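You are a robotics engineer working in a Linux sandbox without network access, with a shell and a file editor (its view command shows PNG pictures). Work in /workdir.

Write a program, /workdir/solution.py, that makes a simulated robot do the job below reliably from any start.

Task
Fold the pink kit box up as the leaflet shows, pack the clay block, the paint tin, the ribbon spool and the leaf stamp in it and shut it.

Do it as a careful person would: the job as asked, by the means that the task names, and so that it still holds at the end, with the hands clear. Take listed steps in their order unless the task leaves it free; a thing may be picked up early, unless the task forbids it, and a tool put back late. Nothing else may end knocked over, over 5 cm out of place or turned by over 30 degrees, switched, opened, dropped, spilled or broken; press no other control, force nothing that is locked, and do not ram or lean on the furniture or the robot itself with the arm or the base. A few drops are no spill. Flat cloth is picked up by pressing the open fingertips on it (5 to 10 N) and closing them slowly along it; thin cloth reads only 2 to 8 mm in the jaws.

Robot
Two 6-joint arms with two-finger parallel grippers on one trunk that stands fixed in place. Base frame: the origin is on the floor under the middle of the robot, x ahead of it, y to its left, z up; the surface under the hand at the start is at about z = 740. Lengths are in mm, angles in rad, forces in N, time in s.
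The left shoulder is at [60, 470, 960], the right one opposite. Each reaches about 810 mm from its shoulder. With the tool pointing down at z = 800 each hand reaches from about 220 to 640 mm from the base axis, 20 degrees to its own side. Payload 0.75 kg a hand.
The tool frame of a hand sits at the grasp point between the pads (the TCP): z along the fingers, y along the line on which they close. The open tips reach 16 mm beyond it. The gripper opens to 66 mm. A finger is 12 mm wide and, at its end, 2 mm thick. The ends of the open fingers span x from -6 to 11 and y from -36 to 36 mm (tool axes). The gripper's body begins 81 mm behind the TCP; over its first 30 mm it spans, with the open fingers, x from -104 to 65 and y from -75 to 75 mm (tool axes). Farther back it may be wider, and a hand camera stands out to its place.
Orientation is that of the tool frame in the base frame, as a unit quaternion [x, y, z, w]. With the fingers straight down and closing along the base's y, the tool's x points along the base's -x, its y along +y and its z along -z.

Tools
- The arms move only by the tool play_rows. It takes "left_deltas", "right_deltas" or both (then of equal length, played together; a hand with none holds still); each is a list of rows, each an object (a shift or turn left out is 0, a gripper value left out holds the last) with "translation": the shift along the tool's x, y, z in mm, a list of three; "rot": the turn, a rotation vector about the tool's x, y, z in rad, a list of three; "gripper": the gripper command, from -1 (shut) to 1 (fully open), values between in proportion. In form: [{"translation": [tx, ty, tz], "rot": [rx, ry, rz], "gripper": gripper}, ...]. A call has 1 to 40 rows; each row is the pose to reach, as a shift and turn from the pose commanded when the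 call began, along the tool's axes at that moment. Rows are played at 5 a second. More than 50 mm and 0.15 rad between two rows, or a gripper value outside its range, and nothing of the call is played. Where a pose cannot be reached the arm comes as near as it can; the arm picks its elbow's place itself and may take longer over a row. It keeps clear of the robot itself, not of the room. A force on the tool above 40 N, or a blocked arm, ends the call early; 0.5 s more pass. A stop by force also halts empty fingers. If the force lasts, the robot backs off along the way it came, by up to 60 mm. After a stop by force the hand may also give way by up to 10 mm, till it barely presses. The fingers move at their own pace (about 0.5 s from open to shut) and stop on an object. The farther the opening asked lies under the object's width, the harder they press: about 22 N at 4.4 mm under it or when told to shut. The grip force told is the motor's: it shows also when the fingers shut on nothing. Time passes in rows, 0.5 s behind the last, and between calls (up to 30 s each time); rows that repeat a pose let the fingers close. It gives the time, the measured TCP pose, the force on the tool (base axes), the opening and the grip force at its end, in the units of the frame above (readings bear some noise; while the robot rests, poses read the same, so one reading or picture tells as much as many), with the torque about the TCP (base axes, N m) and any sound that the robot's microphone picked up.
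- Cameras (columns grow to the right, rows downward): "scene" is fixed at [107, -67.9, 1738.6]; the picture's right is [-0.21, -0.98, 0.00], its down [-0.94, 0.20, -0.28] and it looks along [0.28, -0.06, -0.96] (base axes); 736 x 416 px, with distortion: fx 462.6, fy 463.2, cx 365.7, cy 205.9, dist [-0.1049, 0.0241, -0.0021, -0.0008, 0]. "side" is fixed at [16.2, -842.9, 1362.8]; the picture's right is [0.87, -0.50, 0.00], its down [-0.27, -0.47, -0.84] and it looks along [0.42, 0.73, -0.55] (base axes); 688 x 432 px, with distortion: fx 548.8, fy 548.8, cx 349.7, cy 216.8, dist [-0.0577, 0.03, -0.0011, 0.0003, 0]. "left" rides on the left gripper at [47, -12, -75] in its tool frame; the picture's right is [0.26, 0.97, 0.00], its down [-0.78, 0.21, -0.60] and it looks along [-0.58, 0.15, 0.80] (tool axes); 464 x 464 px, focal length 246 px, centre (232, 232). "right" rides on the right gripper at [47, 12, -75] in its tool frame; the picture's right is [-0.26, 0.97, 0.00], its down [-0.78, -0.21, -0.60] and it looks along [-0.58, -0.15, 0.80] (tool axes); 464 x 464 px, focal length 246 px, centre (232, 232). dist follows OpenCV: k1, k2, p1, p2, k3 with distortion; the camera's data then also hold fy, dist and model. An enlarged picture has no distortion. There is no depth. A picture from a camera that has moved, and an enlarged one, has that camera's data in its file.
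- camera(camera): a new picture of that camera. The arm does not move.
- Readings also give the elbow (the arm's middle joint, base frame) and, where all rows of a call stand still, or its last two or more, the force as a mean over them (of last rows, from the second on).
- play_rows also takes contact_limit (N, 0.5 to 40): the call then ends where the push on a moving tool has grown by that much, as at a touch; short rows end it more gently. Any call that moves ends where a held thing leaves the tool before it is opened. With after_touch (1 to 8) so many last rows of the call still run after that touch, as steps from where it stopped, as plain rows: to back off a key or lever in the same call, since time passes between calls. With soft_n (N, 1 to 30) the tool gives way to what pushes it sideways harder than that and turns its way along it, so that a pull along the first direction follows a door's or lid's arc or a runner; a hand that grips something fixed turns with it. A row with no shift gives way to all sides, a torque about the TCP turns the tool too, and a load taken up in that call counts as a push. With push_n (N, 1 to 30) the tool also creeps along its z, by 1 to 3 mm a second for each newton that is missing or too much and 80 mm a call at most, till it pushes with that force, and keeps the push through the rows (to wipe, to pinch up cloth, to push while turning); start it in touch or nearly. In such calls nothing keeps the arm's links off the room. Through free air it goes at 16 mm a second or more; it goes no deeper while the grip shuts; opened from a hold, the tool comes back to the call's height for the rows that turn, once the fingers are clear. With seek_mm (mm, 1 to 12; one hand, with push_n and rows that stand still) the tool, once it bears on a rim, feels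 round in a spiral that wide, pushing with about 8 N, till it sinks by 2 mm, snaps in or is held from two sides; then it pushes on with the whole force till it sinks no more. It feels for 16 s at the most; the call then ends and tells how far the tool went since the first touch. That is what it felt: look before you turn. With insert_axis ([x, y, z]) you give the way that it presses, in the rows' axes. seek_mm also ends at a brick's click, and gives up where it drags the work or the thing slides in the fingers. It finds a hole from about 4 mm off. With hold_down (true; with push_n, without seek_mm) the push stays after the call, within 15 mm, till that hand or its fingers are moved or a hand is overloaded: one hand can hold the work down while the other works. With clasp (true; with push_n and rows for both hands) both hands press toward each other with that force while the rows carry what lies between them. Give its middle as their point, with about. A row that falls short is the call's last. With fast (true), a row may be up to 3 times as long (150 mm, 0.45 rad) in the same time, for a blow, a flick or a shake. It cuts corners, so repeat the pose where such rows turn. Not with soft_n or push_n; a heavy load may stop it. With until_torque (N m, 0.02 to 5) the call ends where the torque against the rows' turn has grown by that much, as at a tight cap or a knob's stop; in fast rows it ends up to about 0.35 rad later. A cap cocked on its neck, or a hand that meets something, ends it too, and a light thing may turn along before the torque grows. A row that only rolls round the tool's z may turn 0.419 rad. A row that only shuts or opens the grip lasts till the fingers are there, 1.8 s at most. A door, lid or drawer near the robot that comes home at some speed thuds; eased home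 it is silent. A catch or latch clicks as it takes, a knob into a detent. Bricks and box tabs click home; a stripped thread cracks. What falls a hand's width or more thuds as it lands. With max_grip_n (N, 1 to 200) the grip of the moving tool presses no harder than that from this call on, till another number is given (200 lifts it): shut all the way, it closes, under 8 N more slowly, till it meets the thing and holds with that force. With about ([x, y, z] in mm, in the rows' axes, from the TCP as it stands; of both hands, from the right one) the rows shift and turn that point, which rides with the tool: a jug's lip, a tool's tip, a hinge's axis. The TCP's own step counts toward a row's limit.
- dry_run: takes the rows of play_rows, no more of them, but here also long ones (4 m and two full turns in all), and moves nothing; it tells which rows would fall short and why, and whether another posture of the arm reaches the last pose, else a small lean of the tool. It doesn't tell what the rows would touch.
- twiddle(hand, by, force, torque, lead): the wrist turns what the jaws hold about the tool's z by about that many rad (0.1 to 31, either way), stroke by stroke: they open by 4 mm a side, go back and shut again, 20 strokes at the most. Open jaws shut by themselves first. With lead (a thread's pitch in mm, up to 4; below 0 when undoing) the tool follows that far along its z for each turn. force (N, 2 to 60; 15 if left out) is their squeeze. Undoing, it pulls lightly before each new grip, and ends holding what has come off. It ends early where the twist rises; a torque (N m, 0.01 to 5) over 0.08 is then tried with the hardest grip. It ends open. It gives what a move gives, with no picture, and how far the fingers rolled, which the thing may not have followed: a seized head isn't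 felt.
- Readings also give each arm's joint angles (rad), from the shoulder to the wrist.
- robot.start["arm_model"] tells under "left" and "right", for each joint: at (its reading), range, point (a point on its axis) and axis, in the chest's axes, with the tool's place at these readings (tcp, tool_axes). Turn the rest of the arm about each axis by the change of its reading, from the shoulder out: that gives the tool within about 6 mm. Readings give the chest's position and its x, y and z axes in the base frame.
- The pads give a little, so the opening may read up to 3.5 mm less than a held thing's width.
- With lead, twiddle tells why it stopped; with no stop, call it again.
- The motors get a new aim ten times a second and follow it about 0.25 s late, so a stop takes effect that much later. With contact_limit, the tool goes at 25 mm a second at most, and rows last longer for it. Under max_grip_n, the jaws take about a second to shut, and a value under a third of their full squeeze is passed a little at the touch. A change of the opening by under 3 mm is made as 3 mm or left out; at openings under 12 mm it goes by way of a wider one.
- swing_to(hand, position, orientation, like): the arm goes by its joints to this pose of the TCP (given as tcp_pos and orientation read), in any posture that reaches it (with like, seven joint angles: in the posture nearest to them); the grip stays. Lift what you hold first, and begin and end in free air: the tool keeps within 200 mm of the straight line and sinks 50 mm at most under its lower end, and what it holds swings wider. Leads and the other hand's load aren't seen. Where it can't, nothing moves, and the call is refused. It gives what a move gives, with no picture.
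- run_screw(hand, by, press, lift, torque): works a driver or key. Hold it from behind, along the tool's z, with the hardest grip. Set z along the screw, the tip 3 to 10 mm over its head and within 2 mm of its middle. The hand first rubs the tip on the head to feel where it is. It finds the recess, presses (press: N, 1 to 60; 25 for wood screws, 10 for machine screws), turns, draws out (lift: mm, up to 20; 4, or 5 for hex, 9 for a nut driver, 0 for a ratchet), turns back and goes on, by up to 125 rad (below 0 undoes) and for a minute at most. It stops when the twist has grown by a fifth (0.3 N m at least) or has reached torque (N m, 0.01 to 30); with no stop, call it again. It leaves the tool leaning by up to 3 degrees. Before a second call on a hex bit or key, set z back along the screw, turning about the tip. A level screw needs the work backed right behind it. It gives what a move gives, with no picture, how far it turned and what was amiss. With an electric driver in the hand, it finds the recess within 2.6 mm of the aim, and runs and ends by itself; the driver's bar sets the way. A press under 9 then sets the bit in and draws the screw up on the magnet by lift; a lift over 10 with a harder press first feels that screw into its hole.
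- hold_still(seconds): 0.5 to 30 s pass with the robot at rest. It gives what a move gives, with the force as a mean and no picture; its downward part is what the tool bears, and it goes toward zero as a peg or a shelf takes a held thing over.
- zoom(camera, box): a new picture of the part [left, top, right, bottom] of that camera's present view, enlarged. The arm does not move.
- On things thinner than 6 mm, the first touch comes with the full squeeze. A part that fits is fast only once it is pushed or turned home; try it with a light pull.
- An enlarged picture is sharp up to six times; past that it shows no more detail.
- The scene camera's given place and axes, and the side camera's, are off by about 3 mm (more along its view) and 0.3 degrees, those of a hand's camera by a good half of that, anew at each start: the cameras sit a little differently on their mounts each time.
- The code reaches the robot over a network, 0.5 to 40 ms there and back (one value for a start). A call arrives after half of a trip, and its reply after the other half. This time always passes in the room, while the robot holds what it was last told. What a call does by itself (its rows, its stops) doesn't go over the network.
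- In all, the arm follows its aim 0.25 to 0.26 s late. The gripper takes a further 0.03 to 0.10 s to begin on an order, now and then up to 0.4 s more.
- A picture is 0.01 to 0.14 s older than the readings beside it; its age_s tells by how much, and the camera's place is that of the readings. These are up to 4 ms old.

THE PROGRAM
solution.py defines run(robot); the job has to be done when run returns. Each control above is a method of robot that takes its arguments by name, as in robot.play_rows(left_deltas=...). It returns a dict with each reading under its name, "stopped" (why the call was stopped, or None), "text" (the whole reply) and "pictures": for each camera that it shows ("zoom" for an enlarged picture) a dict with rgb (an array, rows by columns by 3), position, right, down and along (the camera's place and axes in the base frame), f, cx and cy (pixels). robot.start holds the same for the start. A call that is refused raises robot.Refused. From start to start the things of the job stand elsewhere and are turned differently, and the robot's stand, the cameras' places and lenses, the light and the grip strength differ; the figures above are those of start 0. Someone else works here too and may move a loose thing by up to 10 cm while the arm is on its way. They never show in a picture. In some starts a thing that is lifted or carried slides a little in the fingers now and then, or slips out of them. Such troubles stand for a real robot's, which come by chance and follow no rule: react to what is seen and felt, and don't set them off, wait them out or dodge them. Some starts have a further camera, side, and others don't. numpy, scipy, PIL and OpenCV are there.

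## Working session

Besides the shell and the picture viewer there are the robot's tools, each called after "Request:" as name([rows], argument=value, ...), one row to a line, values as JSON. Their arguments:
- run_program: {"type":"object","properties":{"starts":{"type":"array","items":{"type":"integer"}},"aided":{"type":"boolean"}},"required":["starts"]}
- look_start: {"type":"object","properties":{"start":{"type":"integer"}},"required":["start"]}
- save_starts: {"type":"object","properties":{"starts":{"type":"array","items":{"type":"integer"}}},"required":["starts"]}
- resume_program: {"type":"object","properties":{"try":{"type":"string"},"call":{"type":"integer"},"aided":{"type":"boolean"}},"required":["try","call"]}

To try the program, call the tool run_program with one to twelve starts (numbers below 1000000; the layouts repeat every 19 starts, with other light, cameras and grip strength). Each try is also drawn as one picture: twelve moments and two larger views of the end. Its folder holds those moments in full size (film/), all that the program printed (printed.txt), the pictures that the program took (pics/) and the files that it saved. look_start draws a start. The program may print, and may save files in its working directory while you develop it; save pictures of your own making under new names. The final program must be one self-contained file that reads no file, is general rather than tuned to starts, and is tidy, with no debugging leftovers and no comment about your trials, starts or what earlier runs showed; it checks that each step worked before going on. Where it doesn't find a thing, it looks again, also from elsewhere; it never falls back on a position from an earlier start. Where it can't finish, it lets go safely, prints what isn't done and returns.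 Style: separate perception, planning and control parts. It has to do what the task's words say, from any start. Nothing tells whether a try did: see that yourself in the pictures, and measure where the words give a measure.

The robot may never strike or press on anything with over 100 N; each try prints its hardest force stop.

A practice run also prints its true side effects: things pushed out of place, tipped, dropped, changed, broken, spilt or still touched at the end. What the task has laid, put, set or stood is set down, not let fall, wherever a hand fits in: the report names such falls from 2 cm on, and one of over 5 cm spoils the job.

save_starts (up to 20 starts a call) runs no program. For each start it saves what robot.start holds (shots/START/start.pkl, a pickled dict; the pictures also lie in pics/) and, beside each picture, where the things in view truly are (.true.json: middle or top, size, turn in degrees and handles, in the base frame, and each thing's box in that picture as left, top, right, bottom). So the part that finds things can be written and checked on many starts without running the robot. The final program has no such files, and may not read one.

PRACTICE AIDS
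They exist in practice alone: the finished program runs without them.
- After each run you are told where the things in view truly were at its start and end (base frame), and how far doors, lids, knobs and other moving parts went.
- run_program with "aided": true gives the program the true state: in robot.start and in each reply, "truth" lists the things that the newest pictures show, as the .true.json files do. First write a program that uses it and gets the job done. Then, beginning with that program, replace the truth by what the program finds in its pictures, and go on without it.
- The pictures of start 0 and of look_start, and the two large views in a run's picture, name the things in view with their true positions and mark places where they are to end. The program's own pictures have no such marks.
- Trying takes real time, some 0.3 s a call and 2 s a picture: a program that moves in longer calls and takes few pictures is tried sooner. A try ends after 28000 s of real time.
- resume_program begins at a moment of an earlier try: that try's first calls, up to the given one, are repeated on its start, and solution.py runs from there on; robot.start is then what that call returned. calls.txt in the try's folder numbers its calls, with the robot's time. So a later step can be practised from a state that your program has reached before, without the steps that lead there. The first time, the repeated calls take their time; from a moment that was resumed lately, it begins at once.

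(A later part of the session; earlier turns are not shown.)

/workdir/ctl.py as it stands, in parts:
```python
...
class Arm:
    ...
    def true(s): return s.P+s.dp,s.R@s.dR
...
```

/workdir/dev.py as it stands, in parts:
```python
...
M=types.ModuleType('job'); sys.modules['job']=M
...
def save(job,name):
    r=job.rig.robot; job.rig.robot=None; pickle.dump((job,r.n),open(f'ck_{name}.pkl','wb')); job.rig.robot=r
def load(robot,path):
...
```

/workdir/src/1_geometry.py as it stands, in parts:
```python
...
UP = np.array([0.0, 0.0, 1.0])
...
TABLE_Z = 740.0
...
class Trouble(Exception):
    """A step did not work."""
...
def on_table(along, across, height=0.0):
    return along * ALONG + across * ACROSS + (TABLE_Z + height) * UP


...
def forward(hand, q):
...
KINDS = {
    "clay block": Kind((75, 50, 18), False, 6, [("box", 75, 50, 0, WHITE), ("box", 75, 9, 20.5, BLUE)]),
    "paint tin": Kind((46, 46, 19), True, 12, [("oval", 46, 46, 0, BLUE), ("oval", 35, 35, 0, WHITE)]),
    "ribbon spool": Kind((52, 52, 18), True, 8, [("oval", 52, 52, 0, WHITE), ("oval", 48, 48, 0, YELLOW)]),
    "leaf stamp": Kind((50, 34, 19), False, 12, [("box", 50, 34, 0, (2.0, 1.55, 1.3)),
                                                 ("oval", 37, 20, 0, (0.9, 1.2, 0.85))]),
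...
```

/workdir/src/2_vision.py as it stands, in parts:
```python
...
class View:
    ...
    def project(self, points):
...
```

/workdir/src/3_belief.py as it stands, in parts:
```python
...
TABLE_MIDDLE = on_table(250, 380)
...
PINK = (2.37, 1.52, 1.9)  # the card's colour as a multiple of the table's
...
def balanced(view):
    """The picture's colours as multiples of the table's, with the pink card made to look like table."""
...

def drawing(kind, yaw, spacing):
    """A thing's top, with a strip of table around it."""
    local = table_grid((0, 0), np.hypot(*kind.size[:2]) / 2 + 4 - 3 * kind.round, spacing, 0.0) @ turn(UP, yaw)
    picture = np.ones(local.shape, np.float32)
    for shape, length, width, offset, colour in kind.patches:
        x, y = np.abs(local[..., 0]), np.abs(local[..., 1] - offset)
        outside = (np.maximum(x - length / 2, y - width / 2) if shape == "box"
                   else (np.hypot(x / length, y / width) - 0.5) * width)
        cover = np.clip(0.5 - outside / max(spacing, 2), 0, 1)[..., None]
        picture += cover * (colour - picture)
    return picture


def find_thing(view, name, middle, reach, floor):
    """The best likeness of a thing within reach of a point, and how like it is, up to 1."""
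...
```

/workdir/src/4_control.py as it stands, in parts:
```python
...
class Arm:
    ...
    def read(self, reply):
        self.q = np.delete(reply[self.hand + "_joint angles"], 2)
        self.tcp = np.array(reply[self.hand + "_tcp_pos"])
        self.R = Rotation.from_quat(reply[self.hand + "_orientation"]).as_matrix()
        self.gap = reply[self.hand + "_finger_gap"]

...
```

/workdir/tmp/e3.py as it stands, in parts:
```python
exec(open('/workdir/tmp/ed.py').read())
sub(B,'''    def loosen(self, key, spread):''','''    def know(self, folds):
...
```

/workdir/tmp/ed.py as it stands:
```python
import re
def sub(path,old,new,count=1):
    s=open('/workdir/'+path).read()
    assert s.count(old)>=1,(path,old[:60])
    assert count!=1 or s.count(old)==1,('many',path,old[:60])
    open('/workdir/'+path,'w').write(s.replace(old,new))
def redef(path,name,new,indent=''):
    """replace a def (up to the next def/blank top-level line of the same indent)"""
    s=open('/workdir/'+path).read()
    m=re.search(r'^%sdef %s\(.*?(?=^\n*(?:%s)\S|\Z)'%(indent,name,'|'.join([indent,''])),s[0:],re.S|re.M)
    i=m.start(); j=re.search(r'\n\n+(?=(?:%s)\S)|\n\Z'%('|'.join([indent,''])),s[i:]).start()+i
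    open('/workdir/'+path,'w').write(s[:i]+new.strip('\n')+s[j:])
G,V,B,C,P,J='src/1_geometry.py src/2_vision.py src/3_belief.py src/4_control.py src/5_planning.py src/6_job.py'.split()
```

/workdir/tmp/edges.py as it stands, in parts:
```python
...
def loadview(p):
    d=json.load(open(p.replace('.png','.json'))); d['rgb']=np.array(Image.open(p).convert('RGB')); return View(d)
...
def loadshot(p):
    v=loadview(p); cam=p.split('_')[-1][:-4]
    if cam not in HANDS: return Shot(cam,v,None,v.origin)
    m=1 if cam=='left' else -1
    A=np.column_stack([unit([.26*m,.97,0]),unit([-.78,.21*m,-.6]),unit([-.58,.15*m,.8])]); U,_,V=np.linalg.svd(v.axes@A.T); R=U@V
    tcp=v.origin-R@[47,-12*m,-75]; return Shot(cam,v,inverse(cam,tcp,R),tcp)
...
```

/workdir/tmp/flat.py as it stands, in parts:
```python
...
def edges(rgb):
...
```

```bash
cd /workdir && cat src/4_control.py | grep -v "^$"
```

```text
# ========================================================================= control
STIFFNESS = np.array([190, 350, 280, 65, 120, 50.0])  # of the joints, N m / rad
BRACING = 0.5                                        # the share of a push that the other hand takes
LOAD_FRICTION = 0.7                                  # the share of a load by which a lifting shoulder's friction grows
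MOST_LEAD = 15.0                                     # how far a hand aims beyond its way at the most
ROW_SHIFT, ROW_TURN = 42.0, 0.13                     # the most that one row moves
# A place for the fingertips, with the force that they are to exert there, the row length on the way
# to it, the directions in which they must truly get there, those in which they feel for the work,
# the folds that the hand's camera must show there, the seconds that they stay there, and the part of
# the stroke that it belongs to. A Row is the same in joint angles.
Way = namedtuple("Way", "tip R gap push step firm feel folds dwell part",
                 defaults=(NO_FORCE, ROW_SHIFT, (), (), None, 0, ""))
EVERY_WAY = tuple(np.eye(3))
Row = namedtuple("Row", "q gap push planted", defaults=(False,))
def friction_band(q):
    """How far each joint's command must lead it, when moving back and when moving forth."""
    reach = UPPER_ARM[0] * np.cos(q[1]) + UPPER_ARM[2] * np.sin(q[1]) + FOREARM * np.sin(q[1] + q[2])
    return (np.array([-4, -9 - 0.077 * reach, -16, -5, -6.5, -6]) / 1000,
            np.array([3, -4, 3.5, 5, 6.5, 6]) / 1000)
class Arm:
    """One arm: its readings, their errors, and the commands that make up for soft joints."""
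    def __init__(self, hand, belief, reply):
        self.hand, self.belief = hand, belief
        self.read(reply)
        self.aim, self.lead = Row(self.q, OPEN, NO_FORCE), np.zeros(6)
        self.lose_track()
    def read(self, reply):
        self.q = np.delete(reply[self.hand + "_joint angles"], 2)
        self.tcp = np.array(reply[self.hand + "_tcp_pos"])
        self.R = Rotation.from_quat(reply[self.hand + "_orientation"]).as_matrix()
        self.gap = reply[self.hand + "_finger_gap"]
    def lose_track(self):
        """A stop has set the command to one that keeps the arm where it reads."""
        self.command, self.loaded = self.q + np.mean(friction_band(self.q), 0), self.q
        self.aim = Row(self.q, self.aim.gap, NO_FORCE)
        self.tracked = False
    def corrected(self, q, tcp, R):
        error = self.belief.hand_error(self.hand, q)
        R = spin(error[3:]) @ R
        return tcp + error[:3] + R @ TIP, R
    @property
    def tip(self):
        """Where the fingertips truly are."""
        return self.corrected(self.q, self.tcp, self.R)[0]
    @property
    def goal(self):
        """Where the fingertips were last sent."""
        return Way(*self.corrected(self.aim.q, *forward(self.hand, self.aim.q)[:2]), self.aim.gap, self.aim.push)
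    def joints(self, tip, R):
        """The joint readings at which the hand truly has this pose."""
        q = inverse(self.hand, tip - R @ TIP, R)
        for _ in range(2):
            if q is not None:
                error = self.belief.hand_error(self.hand, q)
                q = inverse(self.hand, tip - R @ TIP - error[:3], spin(-error[3:]) @ R)
        if q is None:
            raise Trouble(f"the {self.hand} hand cannot reach {np.round(tip)}")
        return q
    def spheres(self, rows):
        """Centres and radii of the spheres that hold the hand and forearm, for each row."""
        faults = self.belief.mean[self.belief.index[self.hand]]
        centres, radii = zip(*(balls(self.hand, row.q + faults[:6], row.gap) for row in rows))
        return np.array(centres) + faults[8:11], np.array(radii)
    def line(self, ways, start=None):
        """Rows that lead the fingertips along straight lines through the ways."""
        rows, last = [], start or self.goal
        for way in ways:
            twist = rotvec(last.R.T @ way.R)
            count = int(max(1, np.ceil(np.linalg.norm(way.tip - last.tip) / way.step),
                            np.ceil(np.linalg.norm(twist) / ROW_TURN), np.ceil(abs(way.gap - last.gap) / 22),
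                            np.ceil(np.linalg.norm(way.push - last.push) / 5)))
            for part in np.arange(1, count + 1) / count:
                q = self.joints(last.tip + part * (way.tip - last.tip), last.R @ spin(part * twist))
                rows.append(Row(q, last.gap + part * (way.gap - last.gap), last.push + part * (way.push - last.push)))
            last = way
        return rows
    def sweep(self, start, end, gap):
        """Rows that turn all joints evenly from one posture to another."""
        poses = [forward(self.hand, q) for q in np.linspace(start, end, 9)]
        pace = max(max(np.linalg.norm(b.tcp - a.tcp) / ROW_SHIFT, np.linalg.norm(rotvec(a.R.T @ b.R)) / ROW_TURN)
                   for a, b in zip(poses, poses[1:]))
        return [Row(q, gap, NO_FORCE) for q in np.linspace(start, end, int(8 * pace) + 2)[1:]]
    def commands(self, rows):
        """Joint commands, with the gap as a seventh value, led by what friction and the push will cost."""
        commands = [np.r_[self.command, self.aim.gap]]
        for row in rows:
            posture = forward(self.hand, row.q)
            wrench = np.r_[row.push, np.cross(posture.R @ TIP, row.push)]
            loaded = row.q + posture.jacobian.T @ wrench / 1000 / STIFFNESS
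            low, high = friction_band(row.q)
            low[1] = min(low[1] + LOAD_FRICTION * (loaded[1] - row.q[1]), high[1] - 0.01)
            moving = np.clip((loaded - self.loaded) / 0.002, -1, 1) * (not row.planted)
            self.lead = np.clip(self.lead + np.abs(moving) * (np.where(moving > 0, high, low) - self.lead), low, high)
            self.aim, self.loaded, self.command = row, loaded, loaded + self.lead
            commands.append(np.r_[self.command, row.gap])
        return np.array(commands)
    def strides(self, commands):
        """The step between each two commands, as a share of the longest row allowed."""
        poses = [forward(self.hand, command) for command in commands]
        return [max(np.linalg.norm(b.tcp - a.tcp) / 48, np.linalg.norm(rotvec(a.R.T @ b.R)) / 0.144)
                for a, b in zip(poses, poses[1:])]
    def deltas(self, commands):
        """All commands after the first, as rows for play_rows."""
        origin, *poses = (forward(self.hand, command) for command in commands)
        return [{"translation": (origin.R.T @ (pose.tcp - origin.tcp)).tolist(),
                 "rot": rotvec(origin.R.T @ pose.R).tolist(),
                 "gripper": float(np.clip(2 * command[6] / OPEN - 1, -1, 1))}
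                for pose, command in zip(poses, commands[1:])]
class Rig:
    """Both arms and the cameras."""
    def __init__(self, robot, belief):
        self.robot = robot
        self.arms = {hand: Arm(hand, belief, robot.start) for hand in HANDS}
        self.clicks = 0
    def take(self, reply):
        self.clicks += sum(line.count("click") for line in reply["text"].splitlines() if line.startswith("heard"))
        for arm in self.arms.values():
            arm.read(reply)
        return reply
    def play(self, paths, **options):
        """Play rows for one hand or both."""
        count = max(map(len, paths.values()))
        commands = {hand: self.arms[hand].commands(rows + rows[-1:] * (count - len(rows)))
                    for hand, rows in paths.items()}
        splits = np.ceil(np.max([self.arms[hand].strides(commands[hand]) for hand in paths], 0) + 1e-6)
        moments = np.concatenate([[0]] + [steps(i, i + 1, 1 / split + 1e-9) for i, split in enumerate(splits)])
        for first in range(0, len(moments) - 1, 40):
            deltas = {hand + "_deltas": self.arms[hand].deltas(np.column_stack(
                [np.interp(moments[first:first + 41], range(count + 1), column) for column in commands[hand].T]))
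                for hand in paths}
            try:
                reply = self.take(self.robot.play_rows(**deltas, **options))
                fault = reply["stopped"] or ("out of reach" in reply["text"] and "a pose was out of reach")
            except self.robot.Refused as refusal:
                fault = str(refusal)
            if fault:
                for hand in paths:
                    self.arms[hand].lose_track()
                raise (Slipped if "left the tool" in fault else Trouble)(f"a move ended early: {fault}")
    def move(self, ways, **options):
        """Lead the fingertips of one hand or both along straight lines."""
        self.play({hand: self.arms[hand].line(path) for hand, path in ways.items()}, **options)
    def stroke(self, hand, ways, holder=None, shows=None):
        """One hand makes a stroke while the other, if it holds the work down, braces against it.
        The hand aims beyond its firm ways by as much as it takes to get there.
        shows(shot, folds) judges the pictures that are taken on the way.
        """
        arm, bracing = self.arms[hand], self.arms[holder or OTHER[hand]]
        hold, held_at = bracing.aim._replace(push=bracing.aim.push * UP, planted=True), bracing.tip
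        lead, beyond = np.zeros(3), np.zeros(3)
        def send(path):
            rows = arm.line([way._replace(tip=way.tip + beyond + lead * bool(way.firm)) for way in path])
            holding = [hold._replace(push=hold.push - BRACING * row.push * [1, 1, 0]) for row in rows]
            self.play({hand: rows, holder: holding} if holder else {hand: rows})
        while ways:
            count = next((i + 1 for i, way in enumerate(ways) if way.firm or way.feel or way.folds or way.dwell), len(ways))
            path, last, ways = ways[:count], ways[count - 1], ways[count:]
            lead = lead * (count == 1)
            for _ in range(3):
                try:
                    send(path)
                except Slipped:
                    if count > 1:
                        raise
                    continue
                miss = last.tip + beyond + (bracing.tip - held_at) * [1, 1, 0] - arm.tip
                miss = sum((axis * (miss @ axis) for axis in last.firm), np.zeros(3))
                lead, path = np.clip(lead + 0.6 * np.clip(miss, -8, 8), -MOST_LEAD, MOST_LEAD), [last]
                if np.linalg.norm(miss) < (4 if ways and ways[0].firm else 2.5):
                    break
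            for direction in last.feel:
                beyond, held_at = direction * np.clip((arm.tip - last.tip) @ direction, 0, 7), bracing.tip
            if last.folds and not shows(self.shoot(hand), last.folds):
                raise Trouble(f"the card did not follow the {hand} hand")
            if last.dwell:
                self.take(self.robot.hold_still(seconds=last.dwell))
    def lift_off(self, *hands, gap=None):
        """The hands ease off, open to the gap if one is given, and rise from the work."""
        paths = {}
        for hand in hands:
            arm = self.arms[hand]
            there = arm.goal._replace(tip=arm.tip, push=NO_FORCE)
            opened = there._replace(gap=gap or there.gap)
            rise = max(TABLE_Z + 74 - there.tip[2], 20) * UP
            paths[hand] = [there, opened, opened, opened._replace(tip=there.tip + rise, step=20)]
        self.move(paths, max_grip_n=200)
    def regain_track(self, hand):
        """Give the arm an absolute command, from which later rows can be reckoned. Needs free air."""
        arm = self.arms[hand]
        low, high = friction_band(arm.q)
        q = arm.q + (low + high) / 2
        pose = forward(hand, q)
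        self.take(self.robot.swing_to(hand=hand, position=pose.tcp.tolist(),
                                      orientation=Rotation.from_matrix(pose.R).as_quat().tolist(),
                                      like=np.insert(q, 2, 0.0).tolist()))
        arm.command, arm.lead = q, np.clip(q - arm.q, low, high)
        arm.loaded = q - arm.lead
        arm.aim, arm.tracked = Row(arm.loaded, arm.aim.gap, NO_FORCE), True
    def shoot(self, camera):
        view = View(self.robot.camera(camera=camera)["pictures"][camera])
        if camera not in HANDS:
            return Shot(camera, view, None, view.origin)
        arm = self.arms[camera]
        for side in (1, -1):
            view.hide(arm.tcp + ((FINGER_HULL + [0, arm.gap / 2, 0]) * [1, side, 1]) @ arm.R.T)
        return Shot(camera, view, arm.q, arm.tcp)
```

```bash
cd /workdir && ls shots | tr '\n' ' '; cat > tmp/t_reach.py <<'E'
import json,glob,numpy as np
S={"l":np.array([60,470.]),"r":np.array([60,-470.])}
for n in range(19):
    f=glob.glob(f'shots/{n}/pics/*scene.true.json')
    T=json.load(open(f[0])); T=T if isinstance(T,list) else T['things']
    out=[]
    for t in T:
        if t['name'] in('clay block','paint tin','ribbon spool','leaf stamp'):
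            c=np.array(t['centre'][:2]); out.append('%s (%3.0f,%3.0f) L%3.0f R%3.0f'%(t['name'][:4],(c[0]+c[1])/2**.5,(c[0]-c[1])/2**.5,*(np.linalg.norm(c-s) for s in S.values())))
    print(n,' | '.join(sorted(out)))
E
python3 tmp/t_reach.py
```

```text
0 1 10 11 12 13 14 15 16 17 18 2 3 4 5 6 7 8 9 0 clay (370,235) L525 R674 | leaf (360,476) L766 R658 | pain (412,328) L619 R703 | ribb (273,512) L808 R579
1 clay (394,224) L514 R700 | leaf (327,507) L798 R631 | pain (362,359) L649 R652 | ribb (209,503) L810 R515
2 clay (399,290) L580 R694 | leaf (338,509) L800 R642 | pain (350,401) L691 R640 | ribb (120,483) L814 R423
3 clay (358,252) L542 R659 | leaf (382,402) L692 R672 | pain (431,315) L607 R723 | ribb (285,469) L764 R583
4 clay (439,291) L584 R734 | leaf (379,505) L795 R681 | pain (337,351) L642 R627 | ribb (276,470) L766 R574
5 clay (425,269) L562 R723 | leaf (348,496) L787 R649 | pain (429,354) L646 R719 | ribb (234,507) L809 R540
6 clay (385,212) L502 R694 | leaf (366,513) L803 R670 | pain (403,314) L605 R696 | ribb (144,471) L795 R445
7 clay (344,216) L507 R653 | leaf (400,483) L773 R698 | pain (356,371) L661 R646 | ribb (303,500) L793 R606
8 clay (390,279) L569 R686 | leaf (372,557) L847 R687 | pain (386,453) L743 R680 | ribb (288,602) L897 R622
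9 clay (390,253) L543 R691 | leaf (365,499) L789 R667 | pain (419,397) L688 R710 | ribb (232,547) L849 R550
10 clay (379,232) L522 R684 | leaf (308,535) L828 R619 | pain (407,350) L641 R697 | ribb (235,510) L812 R542
11 clay (418,296) L588 R712 | leaf (315,474) L767 R613 | pain (301,300) L594 R596 | ribb (235,510) L812 R542
12 clay (381,258) L548 R681 | leaf (327,526) L817 R635 | pain (443,380) L673 R733 | ribb (244,534) L834 R557
13 clay (366,267) L557 R665 | leaf (378,467) L757 R675 | pain (397,367) L657 R687 | ribb (234,588) L889 R566
14 clay (359,238) L528 R663 | leaf (368,491) L781 R668 | pain (411,398) L689 R701 | ribb (290,542) L836 R603
15 clay (383,258) L548 R683 | leaf (344,508) L798 R647 | pain (340,395) L686 R630 | ribb (268,501) L798 R572
16 clay (402,287) L578 R697 | leaf (377,414) L704 R668 | pain (315,242) L535 R620 | ribb (350,535) L826 R660
17 clay (353,243) L533 R656 | leaf (349,457) L748 R644 | pain (416,378) L669 R706 | ribb (299,528) L822 R609
18 clay (380,205) L495 R691 | leaf (354,479) L769 R653 | pain (426,335) L627 R717 | ribb (235,561) L862 R557
```

```bash
cd /workdir && cat > tmp/t_like.py <<'E'
import os,sys; os.environ['PAR']='1'
exec(open('/workdir/tmp/edges.py').read().split("if __name__")[0]); exec('def loadshot'+open('/workdir/tmp/edges.py').read().split('def loadshot')[1])
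import re
L=lambda *a:None
def local(view):
    if view.green.sum() + view.pink.sum() < 2000:
        raise Trouble("x")
    table=np.where(view.pink[...,None],view.smooth/PINK,view.smooth)
    known=(view.green|view.pink).astype(np.float32)
    overall=np.median(table[known>0],0)
    sig=SIG*view.focal[0]/np.linalg.norm(view.origin[2]-740)
    g=view.green.astype(np.float32)
    shade=(cv2.GaussianBlur((view.smooth/overall).mean(2).astype(np.float32)*g,(0,0),sig)+0.02)/(cv2.GaussianBlur(g,(0,0),sig)+0.02)
    colours=view.smooth/overall/shade[...,None]
    colours[view.pink]=1.0
    colours[colours.max(2)<0.8]=0.8
    return colours.astype(np.float32)
old=M.balanced
rows=[]
for run in sorted(glob.glob('runs/06[247]_start*')):
    calls=[l.split() for l in open(run+'/calls.txt')]
    log=open(run+'/log.txt').read()
    th=re.findall(r'thing (\w+ \w+) 25 \[\s*([-\d.]+)\s+([-\d.]+)\s*\] \S+ ([\d.]+)',log)
    seen=set()
    for p in sorted(glob.glob(run+'/pics/*t.png')):
        s=loadshot(p)
        if s.q is None: continue
        f=forward(s.camera,s.q); tip=f.tcp+f.R@TIP
        for name,a,b,sc in th:
            c=on_table(float(a),float(b))
            if np.linalg.norm((tip-c)[:2])<22 and 60<tip[2]-740<92 and (name,a[:2]) not in seen:
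                seen.add((name,a[:2])); out=[]
                for fn,SIG in ((old,0),(local,12),(local,25)):
                    M.balanced=fn
                    try: out.append([M.find_thing(s.view,n,c,25,740)[1] for n in [name]+[k for k in KINDS if k!=name]])
                    except Trouble: out.append([0]*4)
                print(p[5:],name,sc,*['| %.2f (%.2f)'%(o[0],max(o[1:])) for o in out]); break
E
python3 tmp/t_like.py 2>&1 | tail -90; rm -f log.txt
```

```text
062_start0/pics/033_left.png clay block 0.76 | 0.77 (0.53) | 0.84 (0.57) | 0.84 (0.54)
062_start0/pics/047_left.png paint tin 0.94 | 0.94 (0.59) | 0.93 (0.58) | 0.93 (0.60)
062_start1/pics/034_left.png clay block 0.78 | 0.77 (0.61) | 0.83 (0.61) | 0.83 (0.56)
062_start1/pics/047_left.png paint tin 0.93 | 0.92 (0.60) | 0.93 (0.56) | 0.93 (0.58)
062_start1/pics/063_right.png ribbon spool 0.71 | 0.71 (0.32) | 0.78 (0.49) | 0.82 (0.48)
062_start1/pics/359_left.png paint tin 0.90 | 0.82 (0.32) | 0.86 (0.41) | 0.86 (0.41)
062_start1/pics/391_left.png clay block 0.80 | 0.79 (0.50) | 0.81 (0.63) | 0.83 (0.60)
062_start1/pics/403_left.png paint tin 0.88 | 0.87 (0.33) | 0.90 (0.38) | 0.91 (0.36)
062_start1/pics/426_right.png ribbon spool 0.76 | 0.76 (0.35) | 0.90 (0.46) | 0.89 (0.43)
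062_start1/pics/438_right.png leaf stamp 0.83 | 0.84 (0.19) | 0.88 (0.40) | 0.87 (0.34)
062_start3/pics/033_left.png clay block 0.74 | 0.73 (0.50) | 0.80 (0.57) | 0.81 (0.56)
062_start3/pics/047_left.png paint tin 0.93 | 0.93 (0.59) | 0.94 (0.56) | 0.95 (0.57)
062_start3/pics/062_right.png leaf stamp 0.63 | 0.63 (0.13) | 0.86 (0.28) | 0.80 (0.18)
062_start3/pics/075_right.png ribbon spool 0.82 | 0.82 (0.41) | 0.89 (0.52) | 0.89 (0.48)
062_start4/pics/034_left.png clay block 0.83 | 0.85 (0.68) | 0.90 (0.59) | 0.90 (0.60)
062_start4/pics/050_right.png paint tin 0.94 | 0.94 (0.50) | 0.89 (0.52) | 0.91 (0.54)
062_start4/pics/063_right.png ribbon spool 0.81 | 0.81 (0.36) | 0.89 (0.49) | 0.90 (0.46)
062_start4/pics/385_left.png clay block 0.82 | 0.85 (0.59) | 0.86 (0.63) | 0.85 (0.61)
062_start4/pics/397_right.png paint tin 0.85 | 0.83 (0.32) | 0.89 (0.50) | 0.90 (0.39)
062_start4/pics/409_right.png ribbon spool 0.64 | 0.62 (0.24) | 0.65 (0.51) | 0.69 (0.58)
062_start4/pics/421_right.png leaf stamp 0.86 | 0.78 (0.23) | 0.80 (0.27) | 0.77 (0.23)
062_start5/pics/034_left.png clay block 0.80 | 0.80 (0.55) | 0.83 (0.56) | 0.85 (0.55)
062_start5/pics/046_left.png paint tin 0.88 | 0.86 (0.34) | 0.90 (0.36) | 0.92 (0.35)
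062_start5/pics/060_right.png ribbon spool 0.83 | 0.83 (0.39) | 0.90 (0.51) | 0.89 (0.49)
062_start6/pics/033_left.png clay block 0.74 | 0.71 (0.52) | 0.76 (0.56) | 0.76 (0.56)
062_start6/pics/047_left.png paint tin 0.68 | 0.66 (0.29) | 0.78 (0.37) | 0.78 (0.33)
062_start6/pics/060_right.png ribbon spool 0.75 | 0.75 (0.30) | 0.87 (0.42) | 0.86 (0.41)
062_start6/pics/405_left.png clay block 0.80 | 0.77 (0.54) | 0.79 (0.65) | 0.82 (0.61)
062_start6/pics/417_left.png paint tin 0.87 | 0.85 (0.31) | 0.89 (0.35) | 0.89 (0.32)
062_start6/pics/429_right.png ribbon spool 0.83 | 0.81 (0.38) | 0.89 (0.50) | 0.89 (0.45)
062_start6/pics/437_right.png ribbon spool 0.76 | 0.76 (0.38) | 0.78 (0.49) | 0.80 (0.47)
062_start6/pics/449_right.png leaf stamp 0.85 | 0.82 (0.23) | 0.87 (0.33) | 0.87 (0.32)
064_start0/pics/034_left.png clay block 0.76 | 0.77 (0.51) | 0.84 (0.57) | 0.84 (0.55)
064_start0/pics/048_left.png paint tin 0.94 | 0.94 (0.60) | 0.93 (0.59) | 0.94 (0.61)
064_start10/pics/034_left.png clay block 0.77 | 0.78 (0.56) | 0.85 (0.57) | 0.86 (0.52)
064_start10/pics/046_left.png clay block 0.75 | 0.76 (0.52) | 0.83 (0.56) | 0.84 (0.58)
064_start10/pics/059_left.png paint tin 0.88 | 0.85 (0.30) | 0.89 (0.33) | 0.90 (0.30)
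064_start10/pics/073_right.png ribbon spool 0.79 | 0.73 (0.46) | 0.86 (0.46) | 0.87 (0.45)
064_start5/pics/034_left.png clay block 0.81 | 0.80 (0.55) | 0.84 (0.56) | 0.85 (0.55)
064_start5/pics/046_left.png paint tin 0.88 | 0.87 (0.34) | 0.90 (0.36) | 0.92 (0.35)
064_start5/pics/057_right.png ribbon spool 0.84 | 0.83 (0.39) | 0.89 (0.51) | 0.89 (0.49)
064_start6/pics/033_left.png clay block 0.72 | 0.71 (0.50) | 0.76 (0.57) | 0.77 (0.55)
064_start6/pics/047_left.png clay block 0.74 | 0.70 (0.52) | 0.75 (0.56) | 0.76 (0.57)
064_start6/pics/061_left.png paint tin 0.70 | 0.67 (0.31) | 0.80 (0.37) | 0.80 (0.34)
064_start6/pics/074_right.png ribbon spool 0.75 | 0.74 (0.34) | 0.87 (0.44) | 0.86 (0.43)
064_start7/pics/034_left.png clay block 0.76 | 0.77 (0.58) | 0.83 (0.61) | 0.83 (0.57)
064_start7/pics/048_right.png paint tin 0.95 | 0.94 (0.59) | 0.92 (0.59) | 0.92 (0.61)
064_start7/pics/061_right.png ribbon spool 0.86 | 0.85 (0.64) | 0.85 (0.59) | 0.87 (0.64)
064_start8/pics/034_left.png clay block 0.82 | 0.83 (0.62) | 0.92 (0.57) | 0.92 (0.55)
064_start9/pics/033_left.png clay block 0.74 | 0.76 (0.53) | 0.81 (0.59) | 0.83 (0.56)
064_start9/pics/047_left.png paint tin 0.93 | 0.93 (0.54) | 0.90 (0.52) | 0.93 (0.54)
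067_start0/pics/033_left.png clay block 0.76 | 0.77 (0.53) | 0.84 (0.57) | 0.84 (0.54)
067_start0/pics/046_left.png paint tin 0.94 | 0.94 (0.60) | 0.94 (0.58) | 0.94 (0.61)
067_start0/pics/349_left.png clay block 0.80 | 0.81 (0.58) | 0.86 (0.58) | 0.87 (0.54)
067_start0/pics/361_left.png paint tin 0.88 | 0.88 (0.33) | 0.89 (0.39) | 0.90 (0.36)
067_start0/pics/373_right.png ribbon spool 0.61 | 0.62 (0.43) | 0.78 (0.53) | 0.76 (0.63)
067_start0/pics/386_right.png leaf stamp 0.79 | 0.82 (0.26) | 0.89 (0.37) | 0.89 (0.32)
067_start5/pics/034_left.png clay block 0.82 | 0.81 (0.59) | 0.86 (0.59) | 0.87 (0.57)
067_start5/pics/046_left.png paint tin 0.87 | 0.86 (0.33) | 0.91 (0.36) | 0.92 (0.35)
067_start5/pics/060_right.png ribbon spool 0.86 | 0.84 (0.41) | 0.88 (0.47) | 0.88 (0.46)
067_start5/pics/362_left.png clay block 0.86 | 0.85 (0.60) | 0.86 (0.60) | 0.88 (0.58)
067_start5/pics/374_left.png paint tin 0.88 | 0.87 (0.33) | 0.90 (0.37) | 0.91 (0.35)
067_start5/pics/386_right.png ribbon spool 0.73 | 0.71 (0.37) | 0.77 (0.48) | 0.80 (0.46)
067_start5/pics/398_right.png leaf stamp 0.81 | 0.70 (0.25) | 0.79 (0.31) | 0.78 (0.25)
067_start6/pics/033_left.png clay block 0.72 | 0.71 (0.50) | 0.76 (0.57) | 0.77 (0.55)
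067_start6/pics/047_left.png paint tin 0.69 | 0.67 (0.29) | 0.78 (0.37) | 0.79 (0.33)
067_start6/pics/060_right.png ribbon spool 0.75 | 0.74 (0.34) | 0.87 (0.44) | 0.86 (0.43)
067_start6/pics/368_left.png clay block 0.80 | 0.76 (0.55) | 0.78 (0.66) | 0.81 (0.62)
067_start6/pics/380_left.png paint tin 0.87 | 0.85 (0.32) | 0.88 (0.36) | 0.89 (0.34)
067_start6/pics/392_right.png ribbon spool 0.78 | 0.76 (0.36) | 0.89 (0.57) | 0.89 (0.62)
067_start6/pics/404_right.png leaf stamp 0.84 | 0.82 (0.24) | 0.87 (0.33) | 0.87 (0.31)
067_start7/pics/034_left.png clay block 0.76 | 0.77 (0.58) | 0.83 (0.60) | 0.83 (0.57)
067_start7/pics/048_right.png paint tin 0.95 | 0.93 (0.59) | 0.92 (0.59) | 0.92 (0.62)
067_start7/pics/061_right.png ribbon spool 0.86 | 0.84 (0.63) | 0.84 (0.59) | 0.86 (0.64)
067_start7/pics/369_left.png clay block 0.84 | 0.85 (0.60) | 0.88 (0.63) | 0.90 (0.58)
067_start7/pics/381_right.png paint tin 0.53 | 0.49 (0.51) | 0.69 (0.60) | 0.65 (0.66)
067_start8/pics/034_left.png clay block 0.87 | 0.88 (0.66) | 0.94 (0.58) | 0.94 (0.59)
067_start8/pics/387_left.png clay block 0.86 | 0.87 (0.56) | 0.89 (0.59) | 0.89 (0.60)
067_start8/pics/399_right.png paint tin 0.84 | 0.79 (0.61) | 0.88 (0.66) | 0.87 (0.63)
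067_start8/pics/411_right.png ribbon spool 0.87 | 0.83 (0.43) | 0.85 (0.47) | 0.84 (0.46)
067_start8/pics/427_right.png leaf stamp 0.80 | 0.24 (0.18) | 0.29 (0.23) | 0.27 (0.21)
067_start9/pics/033_left.png clay block 0.74 | 0.76 (0.53) | 0.81 (0.60) | 0.83 (0.57)
067_start9/pics/047_left.png paint tin 0.92 | 0.92 (0.48) | 0.93 (0.44) | 0.93 (0.45)
067_start9/pics/351_left.png clay block 0.83 | 0.83 (0.55) | 0.85 (0.65) | 0.88 (0.62)
067_start9/pics/363_left.png paint tin 0.87 | 0.86 (0.31) | 0.89 (0.34) | 0.90 (0.33)
067_start9/pics/375_right.png ribbon spool 0.66 | 0.63 (0.43) | 0.65 (0.48) | 0.70 (0.49)
067_start9/pics/387_right.png leaf stamp 0.75 | 0.58 (0.27) | 0.72 (0.33) | 0.70 (0.19)
```

```bash
cd /workdir && cat > tmp/e1.py <<'E'
exec(open('/workdir/tmp/ed.py').read())
sub(B,'''def drawing(kind, yaw, spacing):''','''def unshaded(view):
    """The balanced colours, brightened where the table around them lies in shadow."""
    colours, table = balanced(view), view.green.astype(np.float32)
    blur = partial(cv2.GaussianBlur, ksize=(0, 0), sigmaX=18 * view.focal[0] / (view.origin[2] - TABLE_Z))
    light = (blur(view.smooth[..., 1] * table) / np.median(view.smooth[view.green, 1]) + 0.02) / (blur(table) + 0.02)
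    return colours''')
E
cat > tmp/t_like2.py <<'E'
import os,sys; os.environ['PAR']='1'
exec(open('/workdir/tmp/edges.py').read().split("if __name__")[0])
L=lambda *a:None
def local(view):
    table=np.where(view.pink[...,None],view.smooth/PINK,view.smooth)
    known=(view.green|view.pink).astype(np.float32)
    overall=np.median(table[known>0],0)
    sig=SIG*view.focal[0]/np.linalg.norm(view.origin[2]-740)
    g=view.green.astype(np.float32)
    shade=(cv2.GaussianBlur((view.smooth/overall).mean(2).astype(np.float32)*g,(0,0),sig)+0.02)/(cv2.GaussianBlur(g,(0,0),sig)+0.02)
    colours=view.smooth/overall/shade[...,None]
    colours[view.pink]=1.0
    colours[colours.max(2)<0.8]=0.8
    return colours.astype(np.float32)
old=M.balanced
for run in sorted(glob.glob('runs/06[247]_start*')):
    ps=sorted(glob.glob(run+'/pics/*scene.png'))
    for p in (ps[2],ps[len(ps)//2],ps[-4]):
        v=loadview(p); out=[]
        for fn,SIG in ((old,0),(local,18)):
            M.balanced=fn
            r=[M.find_thing(v,n,TABLE_MIDDLE,400,740) for n in KINDS]
            # best false score: hide the true place
            w=copy.copy(v); w.smooth=v.smooth.copy(); 
            for t,_ in r:
                m=np.zeros(v.pink.shape,np.uint8); cv2.circle(m,tuple(np.round(v.project(t.foot+10*UP)).astype(int)),24,1,-1); w.smooth[m>0]=np.median(v.smooth[v.green],0)
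            f=[M.find_thing(w,n,TABLE_MIDDLE,400,740)[1] for n in KINDS]
            out.append(' '.join('%2.0f'%(100*x[1]) for x in r)+' / '+' '.join('%2.0f'%(100*x) for x in f))
        print(p[5:16],p[-13:-10],' || '.join(out))
E
python3 tmp/t_like2.py 2>&1 | tail -60; rm -f log.txt
```

```text
062_start0/ 019 95 93 89 89 / 83 62 32 40 || 95 93 89 89 / 83 60 32 40
062_start0/ 321 93 93 89 89 / 82 61 32 40 || 93 93 89 89 / 82 60 32 40
062_start0/ 608 93 93 89 89 / 84 62 33 40 || 93 93 89 89 / 84 60 35 40
062_start1/ 019 94 94 90 89 / 62 49 19 38 || 95 94 90 89 / 61 46 18 40
062_start1/ 290 93 93 89 89 / 62 49 19 39 || 93 93 90 89 / 61 46 19 40
062_start1/ 470 93 91 71 88 / 61 50 22 38 || 93 91 71 89 / 61 46 21 39
062_start3/ 019 93 92 89 85 / 64 53 13 36 || 93 93 89 87 / 61 62 13 39
062_start3/ 149 93 92 89 86 / 62 52 14 36 || 93 94 89 86 / 59 57 14 39
062_start3/ 279 93 92 89 86 / 62 52 14 36 || 93 94 89 87 / 60 47 14 39
062_start4/ 019 94 93 90 88 / 58 54 13 37 || 95 94 90 89 / 59 50 20 40
062_start4/ 256 95 92 87 88 / 57 40 13 40 || 95 92 85 89 / 58 47 21 40
062_start4/ 419 90 91 84 88 / 58 54 14 37 || 90 91 84 89 / 58 50 20 40
062_start5/ 019 93 91 90 88 / 82 61 15 39 || 95 92 90 88 / 82 61 25 39
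062_start5/ 333 93 93 31 57 / 82 61 16 40 || 94 94 35 56 / 82 61 29 45
062_start5/ 404 93 93 29 57 / 82 61 15 40 || 93 94 34 56 / 82 61 29 44
062_start6/ 019 93 94 88 89 / 53 72 14 43 || 94 94 89 90 / 58 68 20 44
062_start6/ 306 92 93 90 89 / 56 81 15 42 || 92 94 90 90 / 59 83 20 42
062_start6/ 508 91 92 50 88 / 63 82 17 42 || 93 93 24 89 / 63 84 20 42
064_start0/ 019 95 93 89 89 / 83 62 32 40 || 95 93 89 89 / 83 60 32 40
064_start0/ 113 93 94 89 88 / 83 62 33 40 || 93 93 89 89 / 83 60 33 41
064_start0/ 167 93 93 89 89 / 80 61 29 39 || 93 93 89 89 / 80 60 28 40
064_start10 019 94 93 89 87 / 76 54 26 59 || 94 94 89 88 / 76 57 25 59
064_start10 044 94 93 89 87 / 82 55 25 58 || 94 94 89 88 / 81 61 24 58
064_start10 044 94 93 89 87 / 82 55 25 58 || 94 94 89 88 / 81 61 24 58
064_start5/ 019 93 91 90 88 / 82 61 15 39 || 95 92 90 88 / 82 61 25 39
064_start5/ 147 94 93 89 88 / 82 61 16 40 || 94 93 90 88 / 82 61 26 40
064_start5/ 370 94 93 89 88 / 82 62 15 40 || 95 93 90 88 / 82 62 26 40
064_start6/ 019 93 94 88 89 / 53 72 14 43 || 94 94 89 90 / 58 72 20 43
064_start6/ 115 91 94 90 89 / 60 83 16 42 || 91 94 90 90 / 58 84 20 42
064_start6/ 187 91 94 90 89 / 68 82 19 42 || 91 94 90 90 / 58 63 20 42
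064_start7/ 019 94 93 89 88 / 80 47 27 39 || 95 93 89 88 / 78 51 24 42
064_start7/ 115 93 93 87 88 / 78 42 25 41 || 94 92 87 88 / 75 51 21 41
064_start7/ 204 93 93 87 88 / 79 44 26 41 || 94 92 86 88 / 76 51 22 41
064_start8/ 019 94 93 89 86 / 57 58 18 54 || 94 93 89 87 / 58 55 18 54
064_start8/ 168 57 93 89 86 / 57 64 19 57 || 56 93 89 86 / 61 65 19 57
064_start8/ 336 56 92 89 86 / 57 68 18 56 || 55 92 89 86 / 61 69 19 56
064_start9/ 019 94 91 88 84 / 66 57 24 40 || 94 92 89 85 / 66 56 24 39
064_start9/ 110 94 92 88 84 / 63 57 21 39 || 95 92 89 85 / 66 56 22 39
064_start9/ 164 95 92 88 84 / 63 57 24 39 || 95 92 89 84 / 65 55 24 39
067_start0/ 019 95 93 89 89 / 83 62 32 40 || 95 93 89 89 / 83 60 31 40
067_start0/ 235 94 94 89 89 / 83 62 29 39 || 94 93 89 89 / 83 60 27 40
067_start0/ 371 95 93 89 89 / 81 62 32 40 || 95 93 89 89 / 81 60 32 39
067_start5/ 019 93 91 90 88 / 82 61 16 39 || 95 92 90 88 / 82 61 25 39
067_start5/ 237 94 93 89 88 / 82 61 15 40 || 95 94 90 88 / 82 61 25 40
067_start5/ 384 94 93 89 88 / 82 61 15 40 || 94 93 90 88 / 82 61 26 40
067_start6/ 019 93 94 88 89 / 53 71 14 43 || 94 94 89 90 / 58 68 20 42
067_start6/ 253 91 93 90 89 / 57 79 17 41 || 92 94 90 90 / 59 81 20 42
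067_start6/ 402 88 89 39 89 / 61 82 16 42 || 87 89 38 90 / 58 84 20 41
067_start7/ 019 94 93 89 88 / 80 47 27 39 || 95 93 89 88 / 78 51 24 42
067_start7/ 287 94 93 88 88 / 79 53 25 38 || 95 92 87 88 / 77 54 22 42
067_start7/ 439 95 93 88 88 / 79 53 27 38 || 95 92 87 88 / 77 52 23 41
067_start8/ 019 94 93 89 86 / 57 59 18 54 || 94 93 89 87 / 58 55 18 54
067_start8/ 307 94 93 89 86 / 57 65 18 57 || 94 93 89 86 / 57 65 18 57
067_start8/ 436 87 94 84 87 / 57 62 19 58 || 88 94 84 87 / 55 61 19 58
067_start9/ 019 94 91 88 84 / 66 57 26 41 || 94 92 89 85 / 66 56 26 41
067_start9/ 236 95 93 88 84 / 66 56 23 39 || 95 93 89 85 / 65 55 23 39
067_start9/ 373 95 93 88 84 / 63 56 26 38 || 95 93 89 84 / 65 55 26 38
```

```bash
cd /workdir && cat > tmp/t_like3.py <<'E'
exec(open('tmp/t_like2.py').read().split('old=M.balanced')[0])
ims=[]
for p,n in (('runs/067_start0/pics/019_scene.png','clay block'),('runs/067_start5/pics/019_scene.png','clay block'),('runs/067_start6/pics/253_scene.png','paint tin'),('runs/067_start7/pics/019_scene.png','clay block')):
    v=loadview(p); r=[M.find_thing(v,k,TABLE_MIDDLE,400,740) for k in KINDS]
    w=copy.copy(v); w.smooth=v.smooth.copy()
    for t,_ in r:
        m=np.zeros(v.pink.shape,np.uint8); cv2.circle(m,tuple(np.round(v.project(t.foot+10*UP)).astype(int)),24,1,-1); w.smooth[m>0]=np.median(v.smooth[v.green],0)
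    t,s=M.find_thing(w,n,TABLE_MIDDLE,400,740); print(n,st(t.foot),s)
    im=v.rgb.copy(); cv2.circle(im,tuple(np.round(v.project(t.foot+10*UP)).astype(int)),24,(255,0,0),2); ims.append(im)
Image.fromarray(np.vstack([np.hstack(ims[:2]),np.hstack(ims[2:])])).save('tmp/v.png')
E
python3 tmp/t_like3.py; rm -f log.txt
```

```text
clay block [-56.2 656.5] 0.8308385610580444
clay block [276.2  -4. ] 0.8193126916885376
paint tin [-158.7  565.3] 0.7908041477203369
clay block [-49.8 616.2] 0.8022850751876831
```

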